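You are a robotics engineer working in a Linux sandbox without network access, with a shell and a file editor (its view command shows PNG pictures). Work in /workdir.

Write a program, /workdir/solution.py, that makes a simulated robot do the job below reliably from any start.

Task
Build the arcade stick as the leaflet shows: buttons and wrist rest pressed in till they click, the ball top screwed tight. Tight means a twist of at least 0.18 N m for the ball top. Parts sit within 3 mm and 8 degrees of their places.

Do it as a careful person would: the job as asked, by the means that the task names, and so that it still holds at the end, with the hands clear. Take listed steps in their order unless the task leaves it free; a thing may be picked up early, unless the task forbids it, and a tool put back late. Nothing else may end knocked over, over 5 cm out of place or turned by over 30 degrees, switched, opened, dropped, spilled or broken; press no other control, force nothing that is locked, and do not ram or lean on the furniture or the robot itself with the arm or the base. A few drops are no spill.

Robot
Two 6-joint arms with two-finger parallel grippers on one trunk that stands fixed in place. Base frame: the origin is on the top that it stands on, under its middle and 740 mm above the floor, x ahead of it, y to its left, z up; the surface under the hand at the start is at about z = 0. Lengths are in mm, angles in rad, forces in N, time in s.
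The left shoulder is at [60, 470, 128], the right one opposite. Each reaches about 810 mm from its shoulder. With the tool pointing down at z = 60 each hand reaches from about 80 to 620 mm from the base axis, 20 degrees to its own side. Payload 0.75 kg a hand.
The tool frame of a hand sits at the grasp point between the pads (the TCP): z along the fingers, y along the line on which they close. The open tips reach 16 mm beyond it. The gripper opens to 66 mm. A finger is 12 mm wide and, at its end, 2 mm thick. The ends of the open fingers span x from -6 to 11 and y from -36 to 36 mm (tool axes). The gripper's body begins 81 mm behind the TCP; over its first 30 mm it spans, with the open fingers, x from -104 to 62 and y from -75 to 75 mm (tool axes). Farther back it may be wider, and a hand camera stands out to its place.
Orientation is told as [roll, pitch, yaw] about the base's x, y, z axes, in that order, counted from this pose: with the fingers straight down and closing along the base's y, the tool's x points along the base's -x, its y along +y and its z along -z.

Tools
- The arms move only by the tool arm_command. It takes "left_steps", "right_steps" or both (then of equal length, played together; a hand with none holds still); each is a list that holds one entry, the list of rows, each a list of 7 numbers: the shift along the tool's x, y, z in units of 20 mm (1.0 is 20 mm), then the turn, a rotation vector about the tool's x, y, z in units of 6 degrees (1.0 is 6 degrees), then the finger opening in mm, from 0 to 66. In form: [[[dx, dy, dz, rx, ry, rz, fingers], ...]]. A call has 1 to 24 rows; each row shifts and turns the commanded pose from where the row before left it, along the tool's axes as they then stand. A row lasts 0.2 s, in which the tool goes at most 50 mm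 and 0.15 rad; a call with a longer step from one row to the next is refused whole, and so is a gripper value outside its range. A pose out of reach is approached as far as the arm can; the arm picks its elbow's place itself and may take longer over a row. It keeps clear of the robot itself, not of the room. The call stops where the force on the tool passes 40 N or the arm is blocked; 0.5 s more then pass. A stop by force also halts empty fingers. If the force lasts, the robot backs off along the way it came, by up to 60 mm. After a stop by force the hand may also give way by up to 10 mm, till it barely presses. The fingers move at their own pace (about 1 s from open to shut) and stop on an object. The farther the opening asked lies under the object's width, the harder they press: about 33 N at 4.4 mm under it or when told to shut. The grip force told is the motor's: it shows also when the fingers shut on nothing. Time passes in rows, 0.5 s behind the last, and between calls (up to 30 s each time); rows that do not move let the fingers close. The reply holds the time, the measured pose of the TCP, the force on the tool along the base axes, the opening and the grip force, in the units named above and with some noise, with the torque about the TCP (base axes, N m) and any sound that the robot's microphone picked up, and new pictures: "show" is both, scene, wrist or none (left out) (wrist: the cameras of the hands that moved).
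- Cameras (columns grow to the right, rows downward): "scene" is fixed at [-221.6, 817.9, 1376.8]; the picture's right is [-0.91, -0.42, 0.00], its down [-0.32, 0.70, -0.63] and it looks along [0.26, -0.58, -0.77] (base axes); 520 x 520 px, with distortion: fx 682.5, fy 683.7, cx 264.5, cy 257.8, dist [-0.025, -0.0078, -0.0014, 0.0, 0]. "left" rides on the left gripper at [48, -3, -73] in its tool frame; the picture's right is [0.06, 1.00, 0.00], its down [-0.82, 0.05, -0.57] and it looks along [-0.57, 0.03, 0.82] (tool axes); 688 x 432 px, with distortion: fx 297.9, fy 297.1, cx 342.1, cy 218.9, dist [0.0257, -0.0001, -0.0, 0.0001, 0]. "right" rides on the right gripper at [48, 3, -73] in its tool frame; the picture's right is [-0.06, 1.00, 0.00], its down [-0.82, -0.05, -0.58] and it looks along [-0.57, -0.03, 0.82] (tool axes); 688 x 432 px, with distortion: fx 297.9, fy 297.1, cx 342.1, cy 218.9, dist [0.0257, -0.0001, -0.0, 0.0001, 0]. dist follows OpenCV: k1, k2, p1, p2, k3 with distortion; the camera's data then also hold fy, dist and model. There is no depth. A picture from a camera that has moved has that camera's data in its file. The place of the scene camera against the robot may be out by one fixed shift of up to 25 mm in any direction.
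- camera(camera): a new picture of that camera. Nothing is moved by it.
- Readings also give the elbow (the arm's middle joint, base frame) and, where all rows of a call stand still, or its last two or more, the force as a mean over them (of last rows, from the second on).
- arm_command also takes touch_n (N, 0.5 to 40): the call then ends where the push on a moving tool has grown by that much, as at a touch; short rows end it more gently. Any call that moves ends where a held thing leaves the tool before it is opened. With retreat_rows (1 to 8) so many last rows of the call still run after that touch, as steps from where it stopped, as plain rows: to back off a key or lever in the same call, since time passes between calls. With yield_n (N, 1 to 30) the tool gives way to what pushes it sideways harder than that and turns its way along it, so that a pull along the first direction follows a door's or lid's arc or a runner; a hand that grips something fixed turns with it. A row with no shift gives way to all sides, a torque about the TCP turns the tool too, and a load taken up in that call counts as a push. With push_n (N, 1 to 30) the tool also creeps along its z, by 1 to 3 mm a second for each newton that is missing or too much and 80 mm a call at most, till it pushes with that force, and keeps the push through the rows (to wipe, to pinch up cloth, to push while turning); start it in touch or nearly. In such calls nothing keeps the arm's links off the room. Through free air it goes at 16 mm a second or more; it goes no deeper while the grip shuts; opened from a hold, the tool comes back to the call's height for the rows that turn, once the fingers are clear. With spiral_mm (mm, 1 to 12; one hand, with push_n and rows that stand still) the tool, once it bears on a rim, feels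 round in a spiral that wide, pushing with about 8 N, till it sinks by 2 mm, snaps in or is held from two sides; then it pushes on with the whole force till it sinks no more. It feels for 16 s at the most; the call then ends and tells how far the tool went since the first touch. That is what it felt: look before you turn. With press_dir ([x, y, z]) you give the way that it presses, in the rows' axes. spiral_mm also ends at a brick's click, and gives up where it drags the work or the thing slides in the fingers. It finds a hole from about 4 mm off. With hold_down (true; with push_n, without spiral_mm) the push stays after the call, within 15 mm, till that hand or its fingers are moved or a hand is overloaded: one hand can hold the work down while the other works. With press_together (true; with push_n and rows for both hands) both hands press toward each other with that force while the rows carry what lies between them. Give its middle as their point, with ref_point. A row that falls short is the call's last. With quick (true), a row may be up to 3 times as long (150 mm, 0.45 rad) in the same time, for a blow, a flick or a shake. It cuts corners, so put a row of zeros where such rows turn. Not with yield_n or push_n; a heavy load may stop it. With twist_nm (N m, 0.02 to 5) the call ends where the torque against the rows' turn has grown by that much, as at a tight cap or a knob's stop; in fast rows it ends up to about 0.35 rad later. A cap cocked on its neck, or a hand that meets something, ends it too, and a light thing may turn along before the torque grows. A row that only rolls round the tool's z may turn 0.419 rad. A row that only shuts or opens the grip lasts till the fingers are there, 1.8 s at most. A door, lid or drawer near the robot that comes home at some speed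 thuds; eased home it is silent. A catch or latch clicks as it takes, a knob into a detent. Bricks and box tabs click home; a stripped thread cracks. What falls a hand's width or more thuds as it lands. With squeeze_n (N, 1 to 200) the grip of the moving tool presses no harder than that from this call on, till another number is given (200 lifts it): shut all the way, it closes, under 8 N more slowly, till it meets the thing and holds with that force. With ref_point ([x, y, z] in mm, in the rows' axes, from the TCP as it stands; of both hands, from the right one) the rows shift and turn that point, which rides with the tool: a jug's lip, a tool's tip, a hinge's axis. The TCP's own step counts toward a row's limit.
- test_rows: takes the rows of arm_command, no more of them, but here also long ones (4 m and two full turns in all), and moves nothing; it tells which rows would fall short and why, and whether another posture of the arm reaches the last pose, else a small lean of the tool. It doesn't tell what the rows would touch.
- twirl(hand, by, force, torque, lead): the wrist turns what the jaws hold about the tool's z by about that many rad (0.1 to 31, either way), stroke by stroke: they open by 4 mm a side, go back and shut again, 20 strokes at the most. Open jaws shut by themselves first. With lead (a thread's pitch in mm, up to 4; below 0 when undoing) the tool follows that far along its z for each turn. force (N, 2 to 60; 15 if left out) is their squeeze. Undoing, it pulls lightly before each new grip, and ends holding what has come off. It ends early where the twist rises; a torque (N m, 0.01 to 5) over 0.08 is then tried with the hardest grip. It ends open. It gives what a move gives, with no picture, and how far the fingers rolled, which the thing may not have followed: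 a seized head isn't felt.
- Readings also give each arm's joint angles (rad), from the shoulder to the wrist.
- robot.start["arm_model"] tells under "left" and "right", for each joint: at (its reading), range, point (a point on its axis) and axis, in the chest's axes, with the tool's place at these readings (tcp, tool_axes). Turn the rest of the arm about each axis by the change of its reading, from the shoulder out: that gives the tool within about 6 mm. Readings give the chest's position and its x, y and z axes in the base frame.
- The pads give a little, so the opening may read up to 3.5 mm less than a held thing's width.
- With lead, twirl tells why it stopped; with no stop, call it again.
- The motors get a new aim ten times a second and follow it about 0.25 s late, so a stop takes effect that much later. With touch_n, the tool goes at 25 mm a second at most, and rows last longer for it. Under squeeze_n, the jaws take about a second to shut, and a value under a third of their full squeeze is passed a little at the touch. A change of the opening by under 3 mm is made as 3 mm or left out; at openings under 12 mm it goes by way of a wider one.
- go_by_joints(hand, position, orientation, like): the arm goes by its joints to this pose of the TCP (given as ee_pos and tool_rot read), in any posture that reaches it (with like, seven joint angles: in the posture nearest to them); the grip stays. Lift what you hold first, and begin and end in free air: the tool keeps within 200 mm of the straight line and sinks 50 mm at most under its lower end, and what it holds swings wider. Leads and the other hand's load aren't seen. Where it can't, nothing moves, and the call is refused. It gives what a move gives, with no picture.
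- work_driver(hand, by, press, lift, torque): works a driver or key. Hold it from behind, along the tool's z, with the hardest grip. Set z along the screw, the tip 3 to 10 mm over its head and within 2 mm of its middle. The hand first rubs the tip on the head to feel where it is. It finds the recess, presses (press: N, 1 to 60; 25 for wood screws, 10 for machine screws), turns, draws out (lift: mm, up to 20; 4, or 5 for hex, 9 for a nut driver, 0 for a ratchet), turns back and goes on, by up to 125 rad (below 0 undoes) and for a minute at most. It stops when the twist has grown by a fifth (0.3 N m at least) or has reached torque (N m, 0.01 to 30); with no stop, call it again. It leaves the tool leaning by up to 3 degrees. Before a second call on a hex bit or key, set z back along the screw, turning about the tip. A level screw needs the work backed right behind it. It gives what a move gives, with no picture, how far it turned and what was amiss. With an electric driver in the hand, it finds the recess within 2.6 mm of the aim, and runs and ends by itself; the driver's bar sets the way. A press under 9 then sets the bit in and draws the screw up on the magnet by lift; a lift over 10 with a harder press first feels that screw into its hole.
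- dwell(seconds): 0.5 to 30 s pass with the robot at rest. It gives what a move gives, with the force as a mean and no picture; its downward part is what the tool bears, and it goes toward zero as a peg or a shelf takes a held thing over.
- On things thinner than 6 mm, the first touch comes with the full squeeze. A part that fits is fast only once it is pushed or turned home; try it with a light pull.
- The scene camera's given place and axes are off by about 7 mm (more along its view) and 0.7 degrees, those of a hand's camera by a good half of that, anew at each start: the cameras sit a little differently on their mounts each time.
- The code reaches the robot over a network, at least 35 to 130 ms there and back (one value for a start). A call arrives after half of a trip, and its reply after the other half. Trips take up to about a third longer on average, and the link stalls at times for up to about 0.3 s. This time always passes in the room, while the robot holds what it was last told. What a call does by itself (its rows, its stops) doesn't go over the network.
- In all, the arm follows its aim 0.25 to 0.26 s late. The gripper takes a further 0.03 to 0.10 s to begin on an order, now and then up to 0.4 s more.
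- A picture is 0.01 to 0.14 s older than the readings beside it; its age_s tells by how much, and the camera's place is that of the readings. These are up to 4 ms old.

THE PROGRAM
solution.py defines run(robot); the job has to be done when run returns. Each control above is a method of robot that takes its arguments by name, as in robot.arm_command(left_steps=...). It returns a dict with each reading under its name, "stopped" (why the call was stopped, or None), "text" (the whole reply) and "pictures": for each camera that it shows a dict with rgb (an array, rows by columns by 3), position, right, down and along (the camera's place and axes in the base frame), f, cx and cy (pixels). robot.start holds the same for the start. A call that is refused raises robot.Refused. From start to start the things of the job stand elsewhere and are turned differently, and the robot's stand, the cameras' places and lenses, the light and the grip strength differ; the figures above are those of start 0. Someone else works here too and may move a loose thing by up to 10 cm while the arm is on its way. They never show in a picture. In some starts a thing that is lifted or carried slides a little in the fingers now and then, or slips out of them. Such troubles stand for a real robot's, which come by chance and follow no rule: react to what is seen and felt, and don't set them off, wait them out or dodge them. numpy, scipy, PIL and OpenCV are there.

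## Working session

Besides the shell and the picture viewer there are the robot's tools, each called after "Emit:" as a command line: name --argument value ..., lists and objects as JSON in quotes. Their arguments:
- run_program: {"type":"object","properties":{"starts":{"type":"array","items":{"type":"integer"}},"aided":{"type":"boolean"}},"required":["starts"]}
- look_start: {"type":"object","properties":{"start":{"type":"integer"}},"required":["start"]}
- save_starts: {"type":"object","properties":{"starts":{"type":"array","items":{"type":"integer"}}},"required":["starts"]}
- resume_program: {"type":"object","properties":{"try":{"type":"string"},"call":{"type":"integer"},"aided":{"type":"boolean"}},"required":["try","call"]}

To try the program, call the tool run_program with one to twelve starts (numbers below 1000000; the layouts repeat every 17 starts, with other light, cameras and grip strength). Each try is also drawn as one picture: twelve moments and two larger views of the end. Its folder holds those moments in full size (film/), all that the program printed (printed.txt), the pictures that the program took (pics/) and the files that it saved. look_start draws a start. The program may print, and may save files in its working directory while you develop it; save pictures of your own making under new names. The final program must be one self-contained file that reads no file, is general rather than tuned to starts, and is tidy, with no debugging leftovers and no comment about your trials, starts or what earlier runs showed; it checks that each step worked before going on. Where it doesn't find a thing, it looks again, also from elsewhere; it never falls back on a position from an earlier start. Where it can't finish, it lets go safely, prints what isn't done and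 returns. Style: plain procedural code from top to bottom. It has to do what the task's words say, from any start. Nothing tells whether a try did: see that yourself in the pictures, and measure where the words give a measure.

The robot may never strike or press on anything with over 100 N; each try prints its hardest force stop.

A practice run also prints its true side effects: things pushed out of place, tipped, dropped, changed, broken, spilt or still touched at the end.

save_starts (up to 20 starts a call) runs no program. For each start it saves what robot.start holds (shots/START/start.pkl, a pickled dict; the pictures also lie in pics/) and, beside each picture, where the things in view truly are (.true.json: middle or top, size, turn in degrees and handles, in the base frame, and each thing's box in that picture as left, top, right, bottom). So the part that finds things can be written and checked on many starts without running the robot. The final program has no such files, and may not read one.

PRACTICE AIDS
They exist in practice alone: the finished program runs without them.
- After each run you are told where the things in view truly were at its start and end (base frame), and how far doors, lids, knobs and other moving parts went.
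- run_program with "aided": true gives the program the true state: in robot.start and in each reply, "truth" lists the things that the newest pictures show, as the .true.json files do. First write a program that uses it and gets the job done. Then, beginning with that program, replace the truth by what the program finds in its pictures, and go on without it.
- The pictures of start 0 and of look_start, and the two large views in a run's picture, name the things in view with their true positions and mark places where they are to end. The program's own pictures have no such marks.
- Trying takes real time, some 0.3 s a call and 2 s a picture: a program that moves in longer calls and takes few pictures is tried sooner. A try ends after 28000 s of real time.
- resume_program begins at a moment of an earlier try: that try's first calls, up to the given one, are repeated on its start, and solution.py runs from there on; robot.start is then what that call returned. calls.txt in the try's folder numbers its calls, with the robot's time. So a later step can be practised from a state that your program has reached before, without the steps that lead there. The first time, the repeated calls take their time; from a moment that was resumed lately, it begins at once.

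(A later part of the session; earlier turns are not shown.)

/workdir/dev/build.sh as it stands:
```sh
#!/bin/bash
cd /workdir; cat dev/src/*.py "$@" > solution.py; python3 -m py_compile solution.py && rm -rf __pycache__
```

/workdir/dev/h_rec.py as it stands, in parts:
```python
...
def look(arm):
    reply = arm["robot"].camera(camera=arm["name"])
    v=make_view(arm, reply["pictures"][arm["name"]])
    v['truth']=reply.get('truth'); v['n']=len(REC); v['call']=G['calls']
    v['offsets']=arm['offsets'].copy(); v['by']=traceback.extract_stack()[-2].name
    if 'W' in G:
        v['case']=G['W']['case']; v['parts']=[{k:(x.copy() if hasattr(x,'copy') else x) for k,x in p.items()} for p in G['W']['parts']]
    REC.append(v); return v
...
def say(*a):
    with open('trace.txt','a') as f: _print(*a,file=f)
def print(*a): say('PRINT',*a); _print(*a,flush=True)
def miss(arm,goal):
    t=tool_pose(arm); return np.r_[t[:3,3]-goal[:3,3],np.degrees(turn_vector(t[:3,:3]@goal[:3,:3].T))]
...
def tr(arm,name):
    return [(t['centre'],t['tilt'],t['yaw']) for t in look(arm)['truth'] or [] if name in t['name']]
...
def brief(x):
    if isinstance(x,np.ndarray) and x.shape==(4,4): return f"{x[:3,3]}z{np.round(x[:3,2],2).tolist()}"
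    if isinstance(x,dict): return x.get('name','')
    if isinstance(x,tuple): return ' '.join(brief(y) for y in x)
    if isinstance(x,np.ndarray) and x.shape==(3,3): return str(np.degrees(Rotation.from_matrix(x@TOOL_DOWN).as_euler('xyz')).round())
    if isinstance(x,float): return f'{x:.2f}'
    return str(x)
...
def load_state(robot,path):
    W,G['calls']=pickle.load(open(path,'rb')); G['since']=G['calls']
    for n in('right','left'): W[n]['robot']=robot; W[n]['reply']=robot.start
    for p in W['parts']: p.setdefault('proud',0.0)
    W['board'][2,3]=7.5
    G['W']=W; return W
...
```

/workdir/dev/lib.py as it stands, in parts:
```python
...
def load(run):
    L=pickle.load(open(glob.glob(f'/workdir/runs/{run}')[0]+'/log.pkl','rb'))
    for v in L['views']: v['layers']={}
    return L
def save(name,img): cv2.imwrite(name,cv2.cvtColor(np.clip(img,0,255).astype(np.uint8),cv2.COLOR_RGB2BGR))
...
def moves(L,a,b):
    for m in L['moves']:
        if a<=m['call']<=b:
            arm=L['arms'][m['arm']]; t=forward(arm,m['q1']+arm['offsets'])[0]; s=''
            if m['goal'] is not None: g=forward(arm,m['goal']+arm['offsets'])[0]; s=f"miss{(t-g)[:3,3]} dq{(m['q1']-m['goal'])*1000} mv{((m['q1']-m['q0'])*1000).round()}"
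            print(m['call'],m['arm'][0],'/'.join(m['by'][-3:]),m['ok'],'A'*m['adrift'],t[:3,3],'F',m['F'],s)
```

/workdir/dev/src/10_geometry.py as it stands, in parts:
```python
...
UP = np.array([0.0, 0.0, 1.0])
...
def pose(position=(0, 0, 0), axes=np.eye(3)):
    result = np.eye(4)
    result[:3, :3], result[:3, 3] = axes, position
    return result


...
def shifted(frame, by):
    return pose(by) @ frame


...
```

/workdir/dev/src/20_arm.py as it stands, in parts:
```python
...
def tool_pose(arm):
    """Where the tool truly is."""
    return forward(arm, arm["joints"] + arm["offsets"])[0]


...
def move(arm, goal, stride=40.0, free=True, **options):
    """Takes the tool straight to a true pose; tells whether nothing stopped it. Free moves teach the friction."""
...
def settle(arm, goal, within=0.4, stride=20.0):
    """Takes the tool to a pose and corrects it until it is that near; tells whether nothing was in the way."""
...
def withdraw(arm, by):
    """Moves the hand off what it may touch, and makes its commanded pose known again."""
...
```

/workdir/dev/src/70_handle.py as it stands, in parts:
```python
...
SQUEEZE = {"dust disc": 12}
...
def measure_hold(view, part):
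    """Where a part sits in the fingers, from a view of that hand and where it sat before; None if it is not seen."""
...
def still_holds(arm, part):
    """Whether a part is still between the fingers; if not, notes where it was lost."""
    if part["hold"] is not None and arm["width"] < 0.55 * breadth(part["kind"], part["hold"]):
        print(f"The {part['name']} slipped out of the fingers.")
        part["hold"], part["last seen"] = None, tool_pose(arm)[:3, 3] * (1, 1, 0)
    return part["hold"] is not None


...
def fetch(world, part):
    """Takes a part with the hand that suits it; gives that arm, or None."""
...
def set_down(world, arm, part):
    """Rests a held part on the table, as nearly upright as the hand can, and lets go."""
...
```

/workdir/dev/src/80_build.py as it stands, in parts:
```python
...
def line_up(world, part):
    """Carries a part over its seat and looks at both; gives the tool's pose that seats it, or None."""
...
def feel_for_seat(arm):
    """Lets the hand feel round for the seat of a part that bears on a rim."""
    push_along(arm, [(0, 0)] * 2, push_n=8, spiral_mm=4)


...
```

```bash
cd /workdir; grep -n "^==" runs/036_start121/trace.txt; sed -n '/^== 10/,$p' runs/036_start121/trace.txt | cut -c1-220 | head -40; echo ----; sed -n '/^== 8/,$p' runs/036_start131/trace.txt | cut -c1-220 | head -50
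```

```text
1:== 0 white menu button call 39 t64 [301.9 115.5  13.5]z[0.0, 0.0, 1.0]
14:== 1 green menu button call 75 t134 [379.6  62.1  12.3]z[0.0, 0.0, 1.0]
27:== 2 blue arcade button call 112 t191 [223.8  69.2  11.4]z[0.0, 0.0, 1.0]
40:== 3 yellow arcade button call 143 t244 [ 146.6 -304.1   11.4]z[0.0, 0.0, 1.0]
53:== 4 red arcade button call 179 t298 [ 83.4 -50.4  13.1]z[0.0, 0.0, 1.0]
66:== 5 red arcade button call 213 t354 [ 135.1 -151.    12. ]z[0.0, 0.0, 1.0]
79:== 6 blue arcade button call 245 t405 [152.2  42.1  12.7]z[0.0, 0.0, 1.0]
92:== 7 yellow arcade button call 276 t499 [459.6 -10.7  10.7]z[0.0, 0.0, 1.0]
105:== 8 wrist rest call 309 t552 [ 473.2 -167.1    8. ]z[0.0, 0.0, 1.0]
126:== 9 sleeve call 363 t687 [ 192.  -249.5   13.6]z[0.0, 0.0, 1.0]
137:== 10 dust disc call 395 t735 [ 322.4 -354.4   28.4]z[0.0, 0.0, 1.0]
== 10 dust disc call 395 t735 [ 322.4 -354.4   28.4]z[0.0, 0.0, 1.0]
 395/v48 plan_grasp right [ 0.  0. 60.] 58.00
 397/v49 look_closely [ 322.4 -354.    28. ]z[0.0, 0.0, 1.0]
 402/v49 pick True w35.5 [ 2.6  0.  10.8]z[0.0, 0.0, -1.0]
 406/v50 measure_hold [ 2.7  0.2 10.9]z[0.0, 0.0, -1.0]
 406/v50 see_case [ 0.4  0.7 -0.2] [0.3 0.2 0. ]
 423/v50 lower False [ 0.5  0.1 21.7  0.  -0.2 -0.1] F[1.3 2.1 9. ]
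   ! 424 arm_command stopped in row 2 (right hand): the held thing left the tool; the commanded pose is now the measured one
 424/v50 feel_for_seat [336.7 -88.4  78.7] F[1.2 1.4 7.2] w22.3 the right tool went since the first touch: [-0.8, -3.5, -5.2] stopped in row 2 (right hand): the held thing left the tool; the commanded pose is now the mea
   ! 425 arm_command stopped in row 8 (right hand): the held thing left the tool; the commanded pose is now the measured one
 426/v50 install False
PRINT The dust disc slipped out of the fingers.
 430/v52 follow_case True
 452/v62 follow_case True
 471/v70 follow_case False
 493/v80 follow_case True
 510/v87 follow_case False
 530/v96 follow_case True
 549/v104 follow_case True
PRINT Stopped: the dust disc was not found. Not built in: dust disc, ball top.
end 555 1094.3 2483
----
== 8 wrist rest call 341 t607 [ 433.5 -153.9    8. ]z[0.0, 0.0, 1.0]
 341/v44 plan_grasp right [ 0.  0. 75.] 49.00
 345/v46 look_closely None
 345/v46 pick False w65.5 None
 349/v48 follow_case False
 349/v48 search [355.7 -93.4   8. ]z[0.0, 0.0, 1.0]
 349/v48 plan_grasp right [   0.    0. -105.] 38.00
 352/v49 look_closely [355.5 -92.8   8. ]z[0.0, 0.0, 1.0]
 362/v49 pick False w37.7 None
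 362/v49 plan_grasp right [ 0. -9. 75.] 38.00
 362/v49 travel FAILED right [354.1 -98.1  66.3]z[0.04, 0.14, -0.99]
 362/v49 travel FAILED right [ 346.3 -126.8   61.8]z[0.04, 0.14, -0.99]
 362/v49 look_closely None
 362/v49 pick False w37.7 None
 368/v51 follow_case True
 368/v51 search [355.6 -92.3   8. ]z[0.0, 0.0, 1.0]
 368/v51 plan_grasp right [   0.    9. -105.] 38.00
 368/v51 travel FAILED right [ 352.7 -103.4   65.4]z[0.04, 0.14, -0.99]
 371/v52 look_closely [355.6 -92.1   8. ]z[0.0, 0.0, 1.0]
 375/v52 pick False w37.7 None
 375/v52 plan_grasp right [ 0.  0. 75.] 38.00
```

```bash
cd /workdir; cat dev/lib.py dev/ed.py; for r in runs/03[0-6]_*; do f=$r/trace.txt; [ -f $f ] || f=$r/printed.txt; echo "## $r"; sed -n '/^== 10/,/^== 11/p' $f | grep "lower\|feel\|is_seated" | cut -c1-150; done
```

```text
import glob,pickle,json,sys,os,time
exec(''.join(open(f).read() for f in sorted(glob.glob('/workdir/dev/src/*.py'))))
np.set_printoptions(precision=1,suppress=True,linewidth=200)
def load(run):
    L=pickle.load(open(glob.glob(f'/workdir/runs/{run}')[0]+'/log.pkl','rb'))
    for v in L['views']: v['layers']={}
    return L
def save(name,img): cv2.imwrite(name,cv2.cvtColor(np.clip(img,0,255).astype(np.uint8),cv2.COLOR_RGB2BGR))
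def truth_of(n):
    s=pickle.load(open(f'/workdir/shots/{n%17}/start.pkl','rb')); return s
def crop_fit(v,part,frame,size=200,half=None,search=2):
    c=project(v,frame[:3,3])[0]; pts,nr=outline(v,part['kind'],frame); px=project(v,carry(frame,pts))
    half=half or max(14,np.abs(px-c).max()*1.35); k=size/2/half
    M=np.array([[k,0,size/2-k*c[0]],[0,k,size/2-k*c[1]]]); im=cv2.warpAffine(v['picture']['rgb'],M,(size,size),flags=cv2.INTER_CUBIC)
    (p,f,n),sh=match_outline(v,part,frame,search)
    for q in px: cv2.circle(im,tuple(np.round(M@[*q,1]).astype(int).tolist()),1,(255,255,255),-1)
    for q in f: cv2.circle(im,tuple(np.round(M@[*q,1]).astype(int).tolist()),1,(255,0,255),-1)
    return im
def grid(ims,cols):
    ims=list(ims)+[ims[0]*0]*(-len(ims)%cols); return np.vstack([np.hstack(ims[i:i+cols]) for i in range(0,len(ims),cols)])
def moves(L,a,b):
    for m in L['moves']:
        if a<=m['call']<=b:
            arm=L['arms'][m['arm']]; t=forward(arm,m['q1']+arm['offsets'])[0]; s=''
            if m['goal'] is not None: g=forward(arm,m['goal']+arm['offsets'])[0]; s=f"miss{(t-g)[:3,3]} dq{(m['q1']-m['goal'])*1000} mv{((m['q1']-m['q0'])*1000).round()}"
            print(m['call'],m['arm'][0],'/'.join(m['by'][-3:]),m['ok'],'A'*m['adrift'],t[:3,3],'F',m['F'],s)
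def sub(f,a,b,n=1):
    f='/workdir/dev/src/'+f if '/' not in f else f
    s=open(f).read(); assert s.count(a)==n,(f,a,s.count(a))
    open(f,'w').write(s.replace(a,b))
def fn(f,name,new):
    """replace a top-level function"""
    import re
    f='/workdir/dev/src/'+f; s=open(f).read(); i=s.index('\ndef '+name+'(')+1
    m=re.search(r'\n\n\n(?=\S)|\n*\Z',s[i:]); j=i+m.start()
    if new: s=s[:i]+new.strip('\n')+s[j:]
    else: s=s[:i]+s[j:].lstrip('\n')
    open(f,'w').write(s)
## runs/030_start8
## runs/031_start102
 426/v52 lower True [ 0.4  0.1  7.7 -0.1 -0.1 -0.1] F[1.1 0.8 1.9]
 430/v53 is_seated True
## runs/031_start103
## runs/031_start106
## runs/031_start107
## runs/031_start108
## runs/031_start111
 452/v52 lower True [ 1.   0.7  8.1  0.3 -0.3  0.1] F[-0.1  0.7  1.5]
 456/v53 is_seated True
## runs/032_start107
## runs/033_start103
## runs/034_start108
 479/v19 lower True [-0.3 -0.7  7.6 -0.3  0.1 -0.1] F[-1.2 -1.6  0.9]
 483/v20 is_seated True
## runs/035_start112
## runs/035_start123
## runs/036_start120
 527/v61 lower True [ 0.5 -0.4  6.4 -0.3  0.1 -0.2] F[-1.1 -1.9  0. ]
 531/v62 is_seated True
## runs/036_start121
 423/v50 lower False [ 0.5  0.1 21.7  0.  -0.2 -0.1] F[1.3 2.1 9. ]
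 424/v50 feel_for_seat [336.7 -88.4  78.7] F[1.2 1.4 7.2] w22.3 the right tool went since the first touch: [-0.8, -3.5, -5.2] stopped in row 2 (right 
## runs/036_start122
## runs/036_start124
## runs/036_start126
## runs/036_start127
## runs/036_start130
 443/v52 lower True [-0.1  1.1  8.   0.1  0.1 -0.1] F[0.6 0.5 1.1]
 447/v53 is_seated True
## runs/036_start131
## runs/036_start132
 485/v56 lower True [ 0.2 -0.9  6.5 -0.2 -0.1  0.1] F[0.1 0.8 6.2]
 489/v57 is_seated True
## runs/036_start133
 465/v54 lower True [0.  0.1 8.  0.1 0.1 0. ] F[-0.5  0.6  2.1]
 469/v55 is_seated True
## runs/036_start134
## runs/036_start135
 553/v67 lower True [-1.2  0.3  7.8 -0.   0.   0.1] F[0.6 0.9 0.4]
 557/v68 is_seated True
```

```bash
cd /workdir; cat > /tmp/a.py <<'E'
exec(open('dev/lib.py').read())
L=load('036_start121'); moves(L,404,426)
v=L['views'][50]
for t in v['truth']:
    if 'disc' in t['name'] or 'sleeve' in t['name'] or 'case' in t['name']: print(t)
ims=[]
for i in (49,50):
    v=L['views'][i]; im=v['picture']['rgb']; ims.append(cv2.resize(im[60:400,200:500],None,fx=2,fy=2,interpolation=cv2.INTER_CUBIC))
save('/tmp/a.png',np.hstack(ims))
for r,a,b in (('036_start132',466,486),('036_start135',535,554)):
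    print(r); moves(load(r),a,b)
E
python3 /tmp/a.py
```

```text
404 r g/travel/move True  [336.4 -86.1 115.6] F [-3.  -4.5 -0.8] miss[ 0.  -0.4  0.6] dq[-1.1 -2.6  2.2  1.3 -1.1 -3.3] mv[ 523.  580. -786.    4.  207.  784.]
405 r g/travel/move True  [336.8 -85.6 114.3] F [-2.2 -2.8 -0.5] miss[0.4 0.1 0.5] dq[-1.2 -0.3 -1.1  1.4 -0.1 -3.5] mv[-0.  3. -1.  0. -2. -0.]
407 r install/insert/move True  [337.2 -85.  111.4] F [-1.3 -0.5  1. ] miss[0.3 0.  0.3] dq[-1.1  0.2 -1.2  1.7  0.6 -3.5] mv[-0.  7. -1.  1. -3. -0.]
408 r insert/settle/move True  [336.4 -86.  102.2] F [1.2 1.2 1.1] miss[-0.6 -1.  -0.9] dq[-0.1 -3.2  8.4 -0.3 -5.4  6.3] mv[  1.   3.  27.  -2. -29.  10.]
409 r insert/settle/move True  [336.4 -86.   99.4] F [-2.7 -4.1 -0.8] miss[-0.6 -1.  -3.7] dq[-0.2  6.2  2.6 -0.2  1.2  2.4] mv[-0.  9. -6.  0.  7. -4.]
410 r insert/settle/move True  [337.4 -84.8 104.8] F [ 1.4  1.7 -1.8] miss[0.5 0.2 1.7] dq[ 0.  -3.2 -0.5 -1.2 -1.3 -2.3] mv[ 0. -9. -3. -1. -3. -5.]
411 r insert/settle/move True  [337.4 -84.8 105.2] F [2.7 4.  0.3] miss[0.5 0.2 2. ] dq[ 0.2 -4.9  0.9 -1.7 -2.9 -2. ] mv[ 0. -2.  1. -0. -2.  0.]
412 r insert/settle/move True  [336.3 -84.7 103.4] F [-2.1 -1.4 -0.1] miss[-0.7  0.3  0.2] dq[-0.  -1.2  1.   3.8 -0.7 -3.6] mv[-0.  4.  0.  6.  2. -2.]
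413 r insert/settle/move True  [336.7 -86.  102.9] F [-1.1 -2.3 -0.3] miss[-0.3 -1.  -0.2] dq[-0.6 -0.2  1.1 -0.4  3.3 -5. ] mv[-1.  1.  0. -4.  4. -1.]
414 r insert/settle/move True  [337.6 -84.4 102.9] F [-0.4 -0.4 -0.1] miss[ 0.6  0.6 -0.3] dq[-0.7  0.3  0.5  1.  -5.1 -1.6] mv[-0.  0. -1.  1. -8.  3.]
415 r g/lower/move True  [335.6 -87.9  97.7] F [-0.5 -0.5  0.3] miss[-1.3 -2.9 -3. ] dq[-0.9 -0.9 11.8 -1.1 -0.7  3.7] mv[-0.  1. 17. -2. -3.  5.]
416 r g/lower/move True  [336.8 -86.6  97.2] F [-1.4 -3.1 -0.3] miss[-0.1 -1.6 -1.1] dq[-1.  -2.7  8.  -1.9 -4.1 -1.4] mv[ -0.   0.   1.  -1. -10.  -5.]
417 r g/lower/move True  [337.6 -84.1  96. ] F [-2.1 -3.1 -0.2] miss[0.7 0.9 0. ] dq[-1.2  0.  -0.1  2.9 -5.7 -1.2] mv[-0.  5. -3.  5. -8.  0.]
418 r g/lower/move True  [335.9 -86.   91.1] F [-0.8  0.1  1.2] miss[-1.  -1.  -2.5] dq[ 0.5  1.   6.9 -0.  -3.   1.4] mv[ 2.  3. 12. -3. -4.  3.]
419 r g/lower/move True  [337.5 -86.3  90.1] F [-0.7  0.1 -0.1] miss[ 0.6 -1.3 -1.1] dq[-1.7 -1.   5.7 -2.  -4.3 -0.5] mv[-2.  0.  3. -2. -8. -2.]
420 r g/lower/move True  [337.5 -85.7  89.6] F [-0.4 -1.5  0.9] miss[ 0.6 -0.7  0.7] dq[-2.5 -3.   2.6  1.7 -2.  -2.4] mv[-1.  0.  1.  4. -4. -2.]
421 r g/lower/move True  [337.3 -84.9  86.6] F [-2.  -3.1  2. ] miss[0.4 0.1 0. ] dq[ 0.8  1.4 -2.5 -3.1  1.5  3.1] mv[ 3.  7. -1. -5. -3.  6.]
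422 r g/lower/move True  [337.6 -84.4  84.8] F [1.2 2.8 7.9] miss[0.7 0.6 0.6] dq[ 0.6  1.5 -4.4 -2.3  1.4 -4.4] mv[-0.  2.  2.  1. -7. -8.]
423 r g/lower/move True  [337.4 -84.9  83.8] F [1.3 2.1 9. ] miss[0.5 0.1 1.9] dq[ 0.3 -1.8 -3.7 -2.4  3.8  2.3] mv[-0. -1.  5. -0. -4.  7.]
424 r g/feel_for_seat/push_along False  [336.7 -88.4  78.7] F [1.2 1.4 7.2] 
425 r insert/withdraw/move False A [335.9 -86.8 130.2] F [ 0.5 -0.1 -1.6] miss[-0.9  1.6 -0.5] dq[  4.   -8.5  15.3  -1.1 -23.1   1.9] mv[  4. -51. -94.  -1. 129.   2.]
{'name': 'arcade stick case', 'centre': [324.0, -161.0, 44.0], 'size': [260.0, 180.0, 87.0], 'yaw': -91.0, 'tilt': 0, 'foot_top_z': [0.0, 87.0]}
{'name': 'lever sleeve', 'centre': [333.0, -84.0, 63.0], 'size': [13.0, 13.0, 27.0], 'yaw': 62.0, 'tilt': 0, 'foot_top_z': [50.0, 77.0]}
{'name': 'dust disc', 'centre': [334.0, -84.0, 103.0], 'size': [38.0, 38.0, 2.0], 'yaw': -107.0, 'tilt': 0, 'foot_top_z': [101.0, 104.0]}
036_start132
466 r g/travel/move True  [ 365.9 -371.5  113.9] F [-0.8 -0.8 -2.2] miss[0.5 0.9 0.9] dq[-0.2 -0.1 -3.3  3.8  1.5 -1.7] mv[ -0. -70. -86.   4. 154.  -2.]
467 r g/travel/move True  [330.9 -80.3 110.6] F [-3.5 -4.5 -0.4] miss[-0.2  1.  -2.4] dq[ 0.8  5.   0.1  1.7 -4.1  4.8] mv[ 652.  488. -677.    1.  188.  139.]
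468 r g/travel/move True  [330.5 -80.9 111. ] F [-0.4  0.  -2.1] miss[-0.6  0.4 -1.2] dq[ 1.3  5.1 -4.   0.6  5.  -0.9] mv[ 0.  1. -2. -1.  7. -6.]
470 r install/insert/move True  [331.  -81.4 106.4] F [-2.6 -4.  -0.9] miss[-0.2 -0.2 -1.6] dq[-0.6  0.3  5.   1.9 -5.3 -2.2] mv[-3. 11. -2.  4.  2. -3.]
471 r insert/settle/move True  [331.4 -81.2  99.6] F [-0.2  1.1  1.2] miss[ 0.1  0.  -0.4] dq[-0.9  0.8  0.2  1.7 -0.9 -1.5] mv[ -0.   7.  12.  -0. -19.   1.]
472 r g/lower/move True  [331.8 -80.6  96.9] F [0.5 0.7 2.3] miss[ 0.6  0.6 -0.6] dq[-0.9  3.6 -3.7  1.6  0.2 -1.2] mv[ 0.  5.  1. -0. -6.  0.]
473 r g/lower/move True  [331.7 -80.8  96.5] F [0.5 1.  1.8] miss[0.5 0.4 1.3] dq[-0.9  1.1 -6.3  1.6  5.3 -1.1] mv[-0. -0.  2. -0. -2.  0.]
474 r g/lower/move True  [330.6 -82.6  88.2] F [-2.1 -2.9 -0.2] miss[-0.6 -1.3 -4.6] dq[-0.8 10.1 -0.5  0.5  6.  -0.5] mv[ 0. 11. 10. -1. -6.  1.]
475 r g/lower/move True  [330.2 -83.5  87.1] F [ 2.7  3.6 -0.6] miss[-1.  -2.3 -3.3] dq[-1.9  4.4  4.6  2.   5.1 -3.7] mv[-1. -4. 10.  2. -8. -3.]
476 r g/lower/move True  [331.3 -81.6  88.4] F [ 1.3  2.6 -1.1] miss[ 0.  -0.3  0.3] dq[-2.1  1.3 -3.   4.   5.1 -3.9] mv[-0. -1. -3.  2. -7. -0.]
477 r g/lower/move True  [332.2 -80.7  86.6] F [ 1.1  1.7 -1. ] miss[1.  0.5 0.8] dq[-0.8 -2.7  1.5 -0.5 -6.6  0.4] mv[  1.  -2.   9.  -4. -18.   4.]
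478 r g/lower/move True  [330.6 -81.4  82.8] F [0.2 0.3 1.9] miss[-0.6 -0.2 -0.6] dq[ 2.3  1.1  0.4 -3.4  1.7  3.1] mv[ 3.  6.  3. -3.  2.  3.]
479 r g/lower/move True  [331.3 -80.9  80.5] F [0.3 1.1 2.2] miss[ 0.1  0.3 -0.6] dq[ 1.5  2.3 -1.9 -3.1  0.5  0.7] mv[-1.  4.  2.  0. -8. -3.]
480 r g/lower/move True  [331.3 -81.   80.2] F [ 0.2 -0.1  1.7] miss[0.1 0.2 1.5] dq[ 1.4 -0.1 -5.1 -3.1  6.   0.6] mv[-0.  0.  1. -0. -1. -0.]
481 r g/lower/move True  [330.4 -82.6  74.6] F [0.9 1.4 2.6] miss[-0.8 -1.4 -1.8] dq[-2.   0.9  5.1  4.2  0.5 -1.1] mv[ -3.   3.  14.   7. -12.  -2.]
482 r g/lower/move True  [330.6 -81.4  71.9] F [-2.3 -1.9 -0.3] miss[-0.6 -0.2 -2.2] dq[-0.1  5.3 -1.   2.2  2.7  0.5] mv[ 2.  7. -2. -2. -4.  2.]
483 r g/lower/move True  [330.6 -81.6  71.1] F [-2.1 -2.2  0. ] miss[-0.6 -0.4 -0.6] dq[-0.4  4.4 -4.9  2.4  9.3 -1.9] mv[-0.  2.  0.  0.  0. -2.]
484 r g/lower/move True  [331.2 -80.9  70.9] F [ 0.5 -0.3  0.9] miss[-0.   0.3  1.5] dq[-0.2  1.7 -8.1  1.3 10.2 -2. ] mv[ 0. -0.  1. -1. -6. -0.]
485 r g/lower/move True  [331.5 -82.2  65.5] F [0.1 0.8 6.2] miss[ 0.2 -0.9 -1.5] dq[-0.1  0.8  4.  -3.7 -3.  -0.5] mv[  0.   2.  16.  -5. -20.   1.]
486 r install/insert/set_grip True  [328.1 -79.6  65.8] F [-0.8  0.7  6.2] 
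036_start135
535 r insert/settle/move True  [317.  -77.  102.5] F [0.3 1.7 1.8] miss[ 2.7 -0.7  0.7] dq[-6.5  3.2 -7.5  1.7  5.4 -5.5] mv[ -8.   8.  18.   2. -27.  -7.]
536 r insert/settle/move True  [315.5 -78.  101.3] F [1.  0.9 0.9] miss[ 1.2 -1.7 -0.6] dq[-5.5  2.7 -2.3  3.   6.6 -4.9] mv[ 1. -1.  5.  1.  1.  1.]
537 r insert/settle/move True  [313.2 -75.  101.8] F [-1.2 -2.3 -0.1] miss[-1.1  1.3 -0.1] dq[ 4.2  2.7 -4.  -2.   2.9  5.1] mv[10.  0. -2. -5. -4. 10.]
538 r insert/settle/move True  [314.8 -76.  102. ] F [-0.7 -1.1  0.2] miss[0.6 0.3 0.1] dq[-0.8  3.6 -6.2  0.1  5.3 -1.5] mv[-5.  1. -2.  2.  2. -7.]
539 r insert/settle/move True  [314.8 -76.1 101.9] F [0.8 1.3 0.4] miss[0.6 0.2 0. ] dq[-0.9  3.4 -5.5  0.1  4.9 -1.6] mv[-0. -0.  1. -0. -0. -0.]
540 r g/lower/move True  [314.5 -77.   98.7] F [1.3 0.6 2. ] miss[ 0.2 -0.7 -0.7] dq[-1.2  0.7  1.2  0.   0.8 -1.4] mv[ -0.  -0.  12.  -0. -11.   0.]
541 r g/lower/move True  [313.8 -77.1  95.4] F [-1.1 -0.9  0.8] miss[-0.5 -0.9 -1.6] dq[ 0.1 -1.2  7.6 -0.4 -5.4  2.6] mv[  1.   0.  11.  -0. -13.   4.]
542 r g/lower/move True  [314.6 -76.1  93.8] F [-0.8 -1.6  0.1] miss[ 0.3  0.1 -0.9] dq[-0.2  2.4 -0.8 -0.4 -0.6  2.4] mv[-0.  6. -4. -0. -2. -0.]
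543 r g/lower/move True  [314.7 -76.   92.1] F [0.2 1.7 1.6] miss[ 0.4  0.2 -0.2] dq[ 0.5 -0.3  1.2 -2.4 -3.7  3.1] mv[  1.  -0.   7.  -2. -10.   1.]
544 r g/lower/move True  [313.8 -75.4  90.6] F [0.4 1.4 2. ] miss[-0.5  0.8  0.7] dq[ 0.9 -2.   0.9  2.2 -3.2 -6.3] mv[ 0.  1.  4.  5. -6. -9.]
545 r g/lower/move True  [314.5 -76.3  86.4] F [-0.8 -1.2  1.6] miss[ 0.3 -0.1 -1.3] dq[-1.2  3.5 -1.4  1.6  0.9 -5.3] mv[-2.  8.  2. -1. -3.  1.]
546 r g/lower/move True  [314.1 -76.9  84.5] F [0.5 0.7 1. ] miss[-0.1 -0.7 -0.8] dq[-1.4  1.   1.2  2.   1.3  3.8] mv[-0. -0.  7.  0. -6.  9.]
547 r g/lower/move True  [314.8 -76.   83.1] F [0.6 0.9 0.8] miss[0.5 0.2 0.2] dq[-0.8 -1.   1.   0.3 -3.4  3.4] mv[  1.   0.   4.  -2. -11.  -0.]
548 r g/lower/move True  [314.4 -75.5  81.1] F [ 0.1 -0.2  1.5] miss[0.1 0.7 0.5] dq[ 0.7 -2.   1.4 -0.2 -4.7  4.4] mv[ 1.  1.  5. -1. -8.  1.]
549 r g/lower/move True  [313.8 -76.8  76.6] F [-1.6 -1.1  0.4] miss[-0.5 -0.5 -1.6] dq[ 0.2  0.5  4.7  0.2 -3.5  4. ] mv[-1.  5.  7.  0. -5. -0.]
550 r g/lower/move True  [313.6 -76.9  74.2] F [ 0.3 -0.4  0.6] miss[-0.6 -0.6 -1.7] dq[ 0.8  4.1 -0.8 -0.9  4.3 -2.3] mv[ 1.  6. -1. -1.  1. -6.]
551 r g/lower/move True  [314.8 -76.1  73.8] F [0.3 0.3 0.7] miss[0.5 0.2 0.3] dq[ 0.4  1.  -2.6 -2.7  1.6 -0.7] mv[-0. -1.  2. -2. -9.  2.]
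552 r g/lower/move True  [314.6 -75.3  71.8] F [-0.9  0.3  1.5] miss[0.3 0.9 0.7] dq[ 1.9  0.5 -3.1 -3.4 -0.3  1.5] mv[ 2.  2.  3. -1. -8.  2.]
553 r g/lower/move True  [313.1 -75.9  68.6] F [0.6 0.9 0.4] miss[-1.2  0.3 -0.2] dq[ 2.3 -0.7  1.8  0.4 -0.8  0.1] mv[ 0.  2.  9.  4. -7. -1.]
554 r install/insert/set_grip True  [313.  -76.2  68.2] F [0.5 0.9 1.4] 
```

View /tmp/a.png

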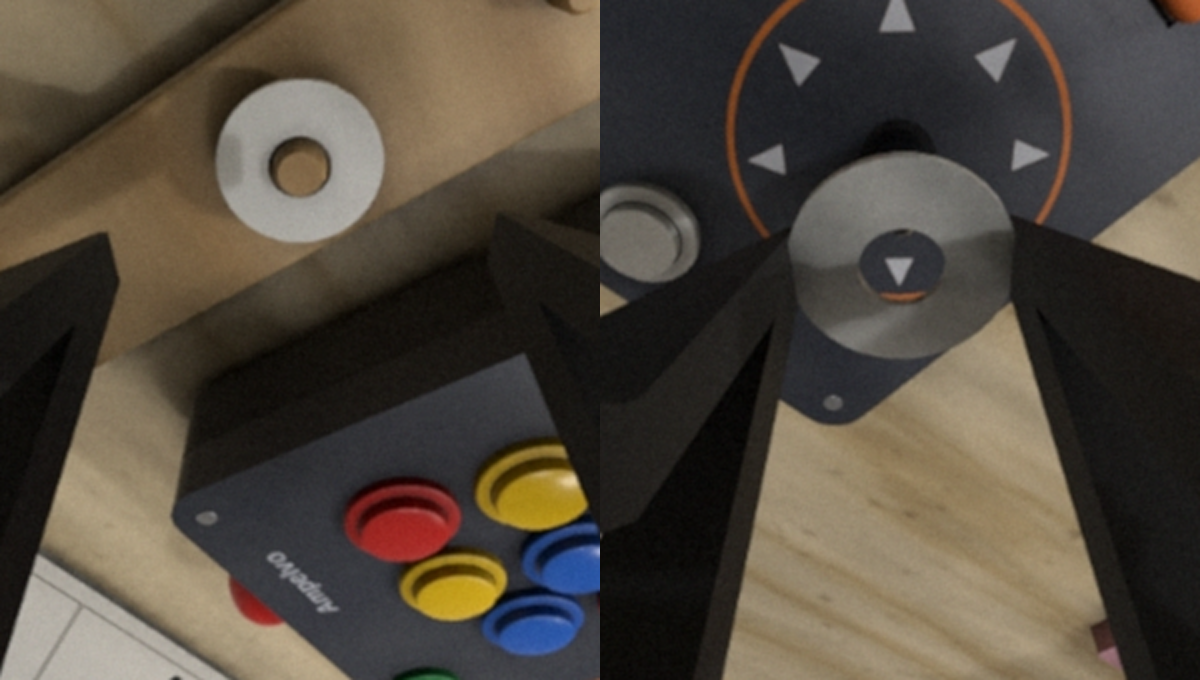

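```bash
cd /workdir; cat > dev/h_x.py <<'E'
def experiment(robot):
    W=load_state(robot,'/workdir/runs/036_start121/state10.pkl'); part=W['parts'][10]; arm=W['right']
    SQUEEZE.clear(); G['limit']=900
    fetch(W,part); say('truth',tr(arm,'disc'))
    for off in ((2.2,0,0),(0,2.2,0),(-2.2,0,0),(-1.5,-1.5,0)):
        tool=line_up(W,part)
        if tool is None: say('no line up'); break
        start=tool@pose(off); say('OFFSET',off)
        settle(arm,shifted(start,41*UP),0.5); move(arm,shifted(start,35*UP),3); settle(arm,shifted(start,31*UP),0.5)
        for h in np.arange(29,18,-1.5):
            move(arm,shifted(start,h*UP),3); say('  h',h,miss(arm,start)[:3],arm['force'],arm['width'])
            if arm['force'][2]>7: break
        say('truth',tr(arm,'disc'),tr(arm,'sleeve'))
        if arm['force'][2]>7:
            feel_for_seat(arm); say('  ',miss(arm,tool)[:3],'truth',tr(arm,'disc'),tr(arm,'sleeve'))
        if not still_holds(arm,part): break
        if arm['adrift']: 
            t=tool_pose(arm); move(arm,shifted(t,10*UP),3,False)
        withdraw(arm,(tool[2,3]+52-tool_pose(arm)[2,3])*UP); say('  up truth',tr(arm,'disc'),tr(arm,'sleeve'))
    if still_holds(arm,part):
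        set_down(W,arm,part); say('set down',brief(part['frame']),tr(arm,'disc'))
        for k in range(3):
            a=fetch(W,part); say('fetch',a and a['name'],tr(arm,'disc'))
            if a is None: continue
            measure_hold(look(a),part); set_down(W,a,part); say('set down',brief(part['frame']),tr(a,'disc'))
E
dev/build.sh dev/h_rec.py dev/h_x.py
```

```text
(no output)
```

Emit:
resume_program --try "036_start121" --call 395 --aided true

```text
start 121: the program ran to its end; ended at 921 s after 153 calls; force stops 0; side effects: none; picture: runs/037_start121/film.png
truly, at the start (base frame, mm): arcade stick case middle [324.0, -161.0, 44.0], turned -91.0 degrees; lever sleeve middle [193.0, -248.0, 13.0], turned 47.0 degrees; dust disc middle [324.0, -351.0, 28.0], turned -91.0 degrees; arcade button middle [222.0, 73.0, 12.0], turned -41.0 degrees; arcade button middle [148.0, -303.0, 12.0], turned 96.0 degrees; arcade button middle [81.0, -49.0, 12.0], turned -127.0 degrees; arcade button middle [135.0, -150.0, 12.0], turned -141.0 degrees; arcade button middle [150.0, 45.0, 12.0], turned -85.0 degrees; arcade button middle [458.0, -5.0, 12.0], turned 169.0 degrees; menu button middle [300.0, 119.0, 12.0], turned 104.0 degrees; menu button middle [379.0, 67.0, 12.0], turned -59.0 degrees; wrist rest middle [473.0, -162.0, 8.0], turned -95.0 degrees; ball top middle [439.0, -202.0, 17.0], turned -34.0 degrees; solid state drive middle [325.0, 232.0, 54.0], turned -90.0 degrees; solid state drive middle [325.0, 275.0, 54.0], turned -90.0 degrees; peg holder middle [324.0, -351.0, 17.0], turned -91.0 degrees
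truly, at the end (base frame, mm): arcade stick case middle [324.0, -161.0, 44.0], turned -91.0 degrees; lever sleeve middle [333.0, -84.0, 63.0], turned 51.0 degrees; dust disc middle [138.0, -95.0, 1.0], turned -22.0 degrees; arcade button middle [339.0, -182.0, 46.0], turned -28.0 degrees; arcade button middle [352.0, -216.0, 46.0], turned 109.0 degrees; arcade button middle [352.0, -253.0, 46.0], turned -40.0 degrees; arcade button middle [314.0, -247.0, 46.0], turned -176.0 degrees; menu button middle [392.0, -118.0, 46.0], turned 93.0 degrees; menu button middle [391.0, -155.0, 46.0], turned -80.0 degrees; wrist rest middle [258.0, -160.0, 54.0], turned -91.0 degrees; ball top middle [432.0, -201.0, 17.0], turned -94.0 degrees; memory bar middle [285.0, 405.0, 31.0], turned -90.0 degrees; memory bar middle [285.0, 365.0, 31.0], turned -90.0 degrees; thumb nut middle [277.0, 318.0, 29.0], turned -90.0 degrees; solid state drive middle [325.0, 275.0, 54.0], turned -90.0 degrees; thumb nut middle [371.0, 318.0, 29.0], turned -90.0 degrees
```

```bash
cd /workdir; cut -c1-250 runs/037_start121/trace.txt
```

```text
 395/v-1 plan_grasp right [ 0.  0. 60.] 58.00
 397/v0 look_closely [ 322.4 -354.1   28. ]z[0.0, 0.0, 1.0]
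 403/v0 pick True w34.9 [ 2.4  0.  10.1]z[0.0, 0.0, -1.0]
truth [([324.0, -350.0, 59.0], 0, -92.0)]
 408/v2 measure_hold [ 2.2  0.2 10.1]z[0.0, 0.0, -1.0]
 408/v2 see_case [0.4 0.6 0.3] [ 0.1  0.2 -0. ]
OFFSET (2.2, 0, 0)
  h 29.0 [ 0.2  0.1 28.9] [-0.6 -1.3  0.6] 34.9
  h 27.5 [-0.1 -0.3 26.7] [1.2 2.6 3.6] 34.9
  h 26.0 [ 0.1  0.1 26.6] [1.1 3.2 5. ] 34.9
  h 24.5 [-0.   0.6 25.8] [1.2 2.4 5.9] 34.4
  h 23.0 [ 0.4  0.6 24.5] [-0.4  0.3  6.8] 34.2
  h 21.5 [ 0.7  0.9 23.7] [ 1.1  2.2 10.2] 34.2
truth [([333.0, -84.0, 75.0], 17, -110.0)] [([334.0, -83.0, 63.0], 2, 61.0)]
   ! 422 arm_command stopped in row 2 (right hand): it sank and bears again, or is held from two sides; the commanded pose is now the measured one
 422/v4 feel_for_seat [335.7 -86.5  66.3] F[0.8 1.2 6.5] w34.2 the right tool went since the first touch: [-0.1, -0.2, -18.9] stopped in row 2 (right hand): it sank and bears again, or is held from two sides; the commanded pose is now the measured on
   [-1.  -1.1  4.9] truth [([333.0, -84.0, 56.0], 17, -110.0)] [([333.0, -84.0, 63.0], 0, 61.0)]
  up truth [([335.0, -81.0, 111.0], 19, -110.0)] [([333.0, -84.0, 63.0], 0, 59.0)]
 431/v9 measure_hold [ 2.2  0.1 10.6]z[0.02, 0.0, -1.0]
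 431/v9 see_case [0.4 0.2 0.1] [0.  0.3 0.1]
OFFSET (0, 2.2, 0)
  h 29.0 [-0.1  0.  28.4] [ 0.7 -0.2  1.6] 34.0
  h 27.5 [ 0.3 -0.8 26.9] [1.  1.  2.5] 34.0
  h 26.0 [ 0.4 -0.8 26.7] [-0.2 -1.3  3.8] 34.0
  h 24.5 [ 0.4 -0.7 26.5] [-0.9 -2.3  5.2] 34.0
  h 23.0 [ 0.7 -0.5 20. ] [0.4 0.1 0.7] 34.0
  h 21.5 [ 0.7 -0.3 19.2] [-0.8 -3.2 -0.5] 34.0
  h 20.0 [ 0.8 -0.2 19.2] [ 0.5 -1.2  0.9] 34.0
  h 18.5 [ 0.1 -0.6 17.4] [1.6 1.5 0.9] 34.0
truth [([332.0, -82.0, 69.0], 16, -110.0)] [([333.0, -83.0, 63.0], 1, 59.0)]
  up truth [([331.0, -82.0, 103.0], 15, -110.0)] [([334.0, -83.0, 63.0], 0, 52.0)]
 454/v14 measure_hold [ 2.   0.1 11. ]z[0.04, 0.0, -1.0]
 454/v14 see_case [0.4 0.4 0.1] [0.1 0.3 0.1]
OFFSET (-2.2, 0, 0)
  h 29.0 [ 0.4  0.3 28.3] [1.2 0.7 1.3] 34.0
  h 27.5 [ 0.3  0.2 28. ] [-0.4 -0.3 -0.4] 34.0
  h 26.0 [-0.7  0.4 27.6] [ 1.6  2.2 10.8] 34.0
truth [([335.0, -81.0, 80.0], 15, -110.0)] [([334.0, -83.0, 63.0], 1, 52.0)]
   ! 463 arm_command stopped in row 2 (right hand): it sank and bears again, or is held from two sides; the commanded pose is now the measured one
 463/v16 feel_for_seat [337.  -83.5  79.1] F[-1.1 -0.9  9.3] w33.8 the right tool went since the first touch: [-0.8, -0.1, -10.5] stopped in row 2 (right hand): it sank and bears again, or is held from two sides; the commanded pose is now the measure
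   [ 0.4  2.1 17. ] truth [([334.0, -82.0, 70.0], 6, -112.0)] [([334.0, -83.0, 63.0], 0, 49.0)]
  up truth [([335.0, -78.0, 119.0], 9, -112.0)] [([334.0, -83.0, 63.0], 0, 48.0)]
 472/v21 measure_hold [ 2.   0.1 11.1]z[0.04, 0.0, -1.0]
 472/v21 see_case [0.2 0.5 0.1] [0.1 0.3 0. ]
OFFSET (-1.5, -1.5, 0)
  h 29.0 [ 0.2  0.4 30.5] [ 2.7  4.1 -0.1] 33.8
  h 27.5 [ 0.4  0.3 27.7] [3.  4.2 0.8] 33.8
  h 26.0 [-1.5 -0.3 25.9] [-3.1 -3.4  2.3] 33.8
  h 24.5 [-0.8  0.6 25.7] [-1.4 -1.7  7.3] 33.8
truth [([335.0, -83.0, 78.0], 7, -112.0)] [([334.0, -83.0, 63.0], 1, 48.0)]
   ! 486 arm_command stopped in row 2 (right hand): it sank and bears again, or is held from two sides; the commanded pose is now the measured one
 486/v23 feel_for_seat [337.  -84.2  66.6] F[-1.4 -0.9  8.2] w33.8 the right tool went since the first touch: [-0.6, 0.6, -21.6] stopped in row 2 (right hand): it sank and bears again, or is held from two sides; the commanded pose is now the measured
   [0.5 1.2 4.4] truth [([334.0, -82.0, 57.0], 7, -112.0)] [([334.0, -83.0, 63.0], 0, 52.0)]
  up truth [([335.0, -80.0, 115.0], 8, -112.0)] [([333.0, -84.0, 63.0], 0, 51.0)]
 494/v28 measure_hold [ 2.   0.1 11.2]z[0.04, 0.0, -1.0]
 494/v28 plan_setting [139.4 -93.9  16.5]z[-0.02, -0.04, -1.0]
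 499/v28 lower True [ 0.4 -0.3  0.9 -0.1  0.   0.5] F[ 1.2 -1.6 11.4]
set down [138.4 -96.3   6.3]z[-0.0, -0.0, 1.0] [([139.0, -96.0, 1.0], 0, -97.0)]
 503/v29 plan_grasp right [ 0.  0. 75.] 57.96
 505/v30 look_closely [139.6 -96.3   1.3]z[-0.0, -0.0, 1.0]
 510/v30 pick True w36.5 [ 2.5  0.  15.6]z[-0.0, 0.01, -1.0]
fetch right [([137.0, -96.0, 31.0], 0, -96.0)]
 512/v32 measure_hold [ 3.7  0.1 15.1]z[0.01, 0.01, -1.0]
 513/v33 measure_hold [ 3.7  0.1 15. ]z[0.01, 0.01, -1.0]
 513/v33 plan_setting [138.2 -92.2  16.5]z[-0.01, -0.01, -1.0]
 517/v33 lower True [-0.2  0.3  0.6  0.1  0.  -0.2] F[-0.9 -2.4  1.2]
set down [137.8 -95.7   2.1]z[-0.0, 0.0, 1.0] [([137.0, -94.0, 1.0], 0, -81.0)]
 521/v34 plan_grasp right [ 0.  0. 75.] 58.00
 523/v35 look_closely [137.8 -94.7   1.4]z[-0.0, 0.0, 1.0]
 529/v35 pick False w58.0 None
fetch None [([137.0, -94.0, 1.0], 0, -81.0)]
 530/v36 plan_grasp right [ 0.  0. 30.] 57.95
 532/v37 look_closely [138.3 -95.2   1.3]z[-0.0, 0.0, 1.0]
 537/v37 pick True w34.0 [ 2.   0.  15.7]z[-0.0, 0.01, -1.0]
fetch right [([137.0, -94.0, 31.0], 0, -83.0)]
 539/v39 measure_hold None
 540/v40 measure_hold None
 540/v40 plan_setting [138.1 -94.   17. ]z[-0.01, 0.0, -1.0]
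 544/v40 lower True [ 0.4  0.1  0.2  0.  -0.1  0.1] F[-0.1  0.4  7.4]
set down [138.5 -95.9   1.5]z[0.0, 0.0, 1.0] [([138.0, -95.0, 1.0], 0, -22.0)]
end 548 921.0 110
```

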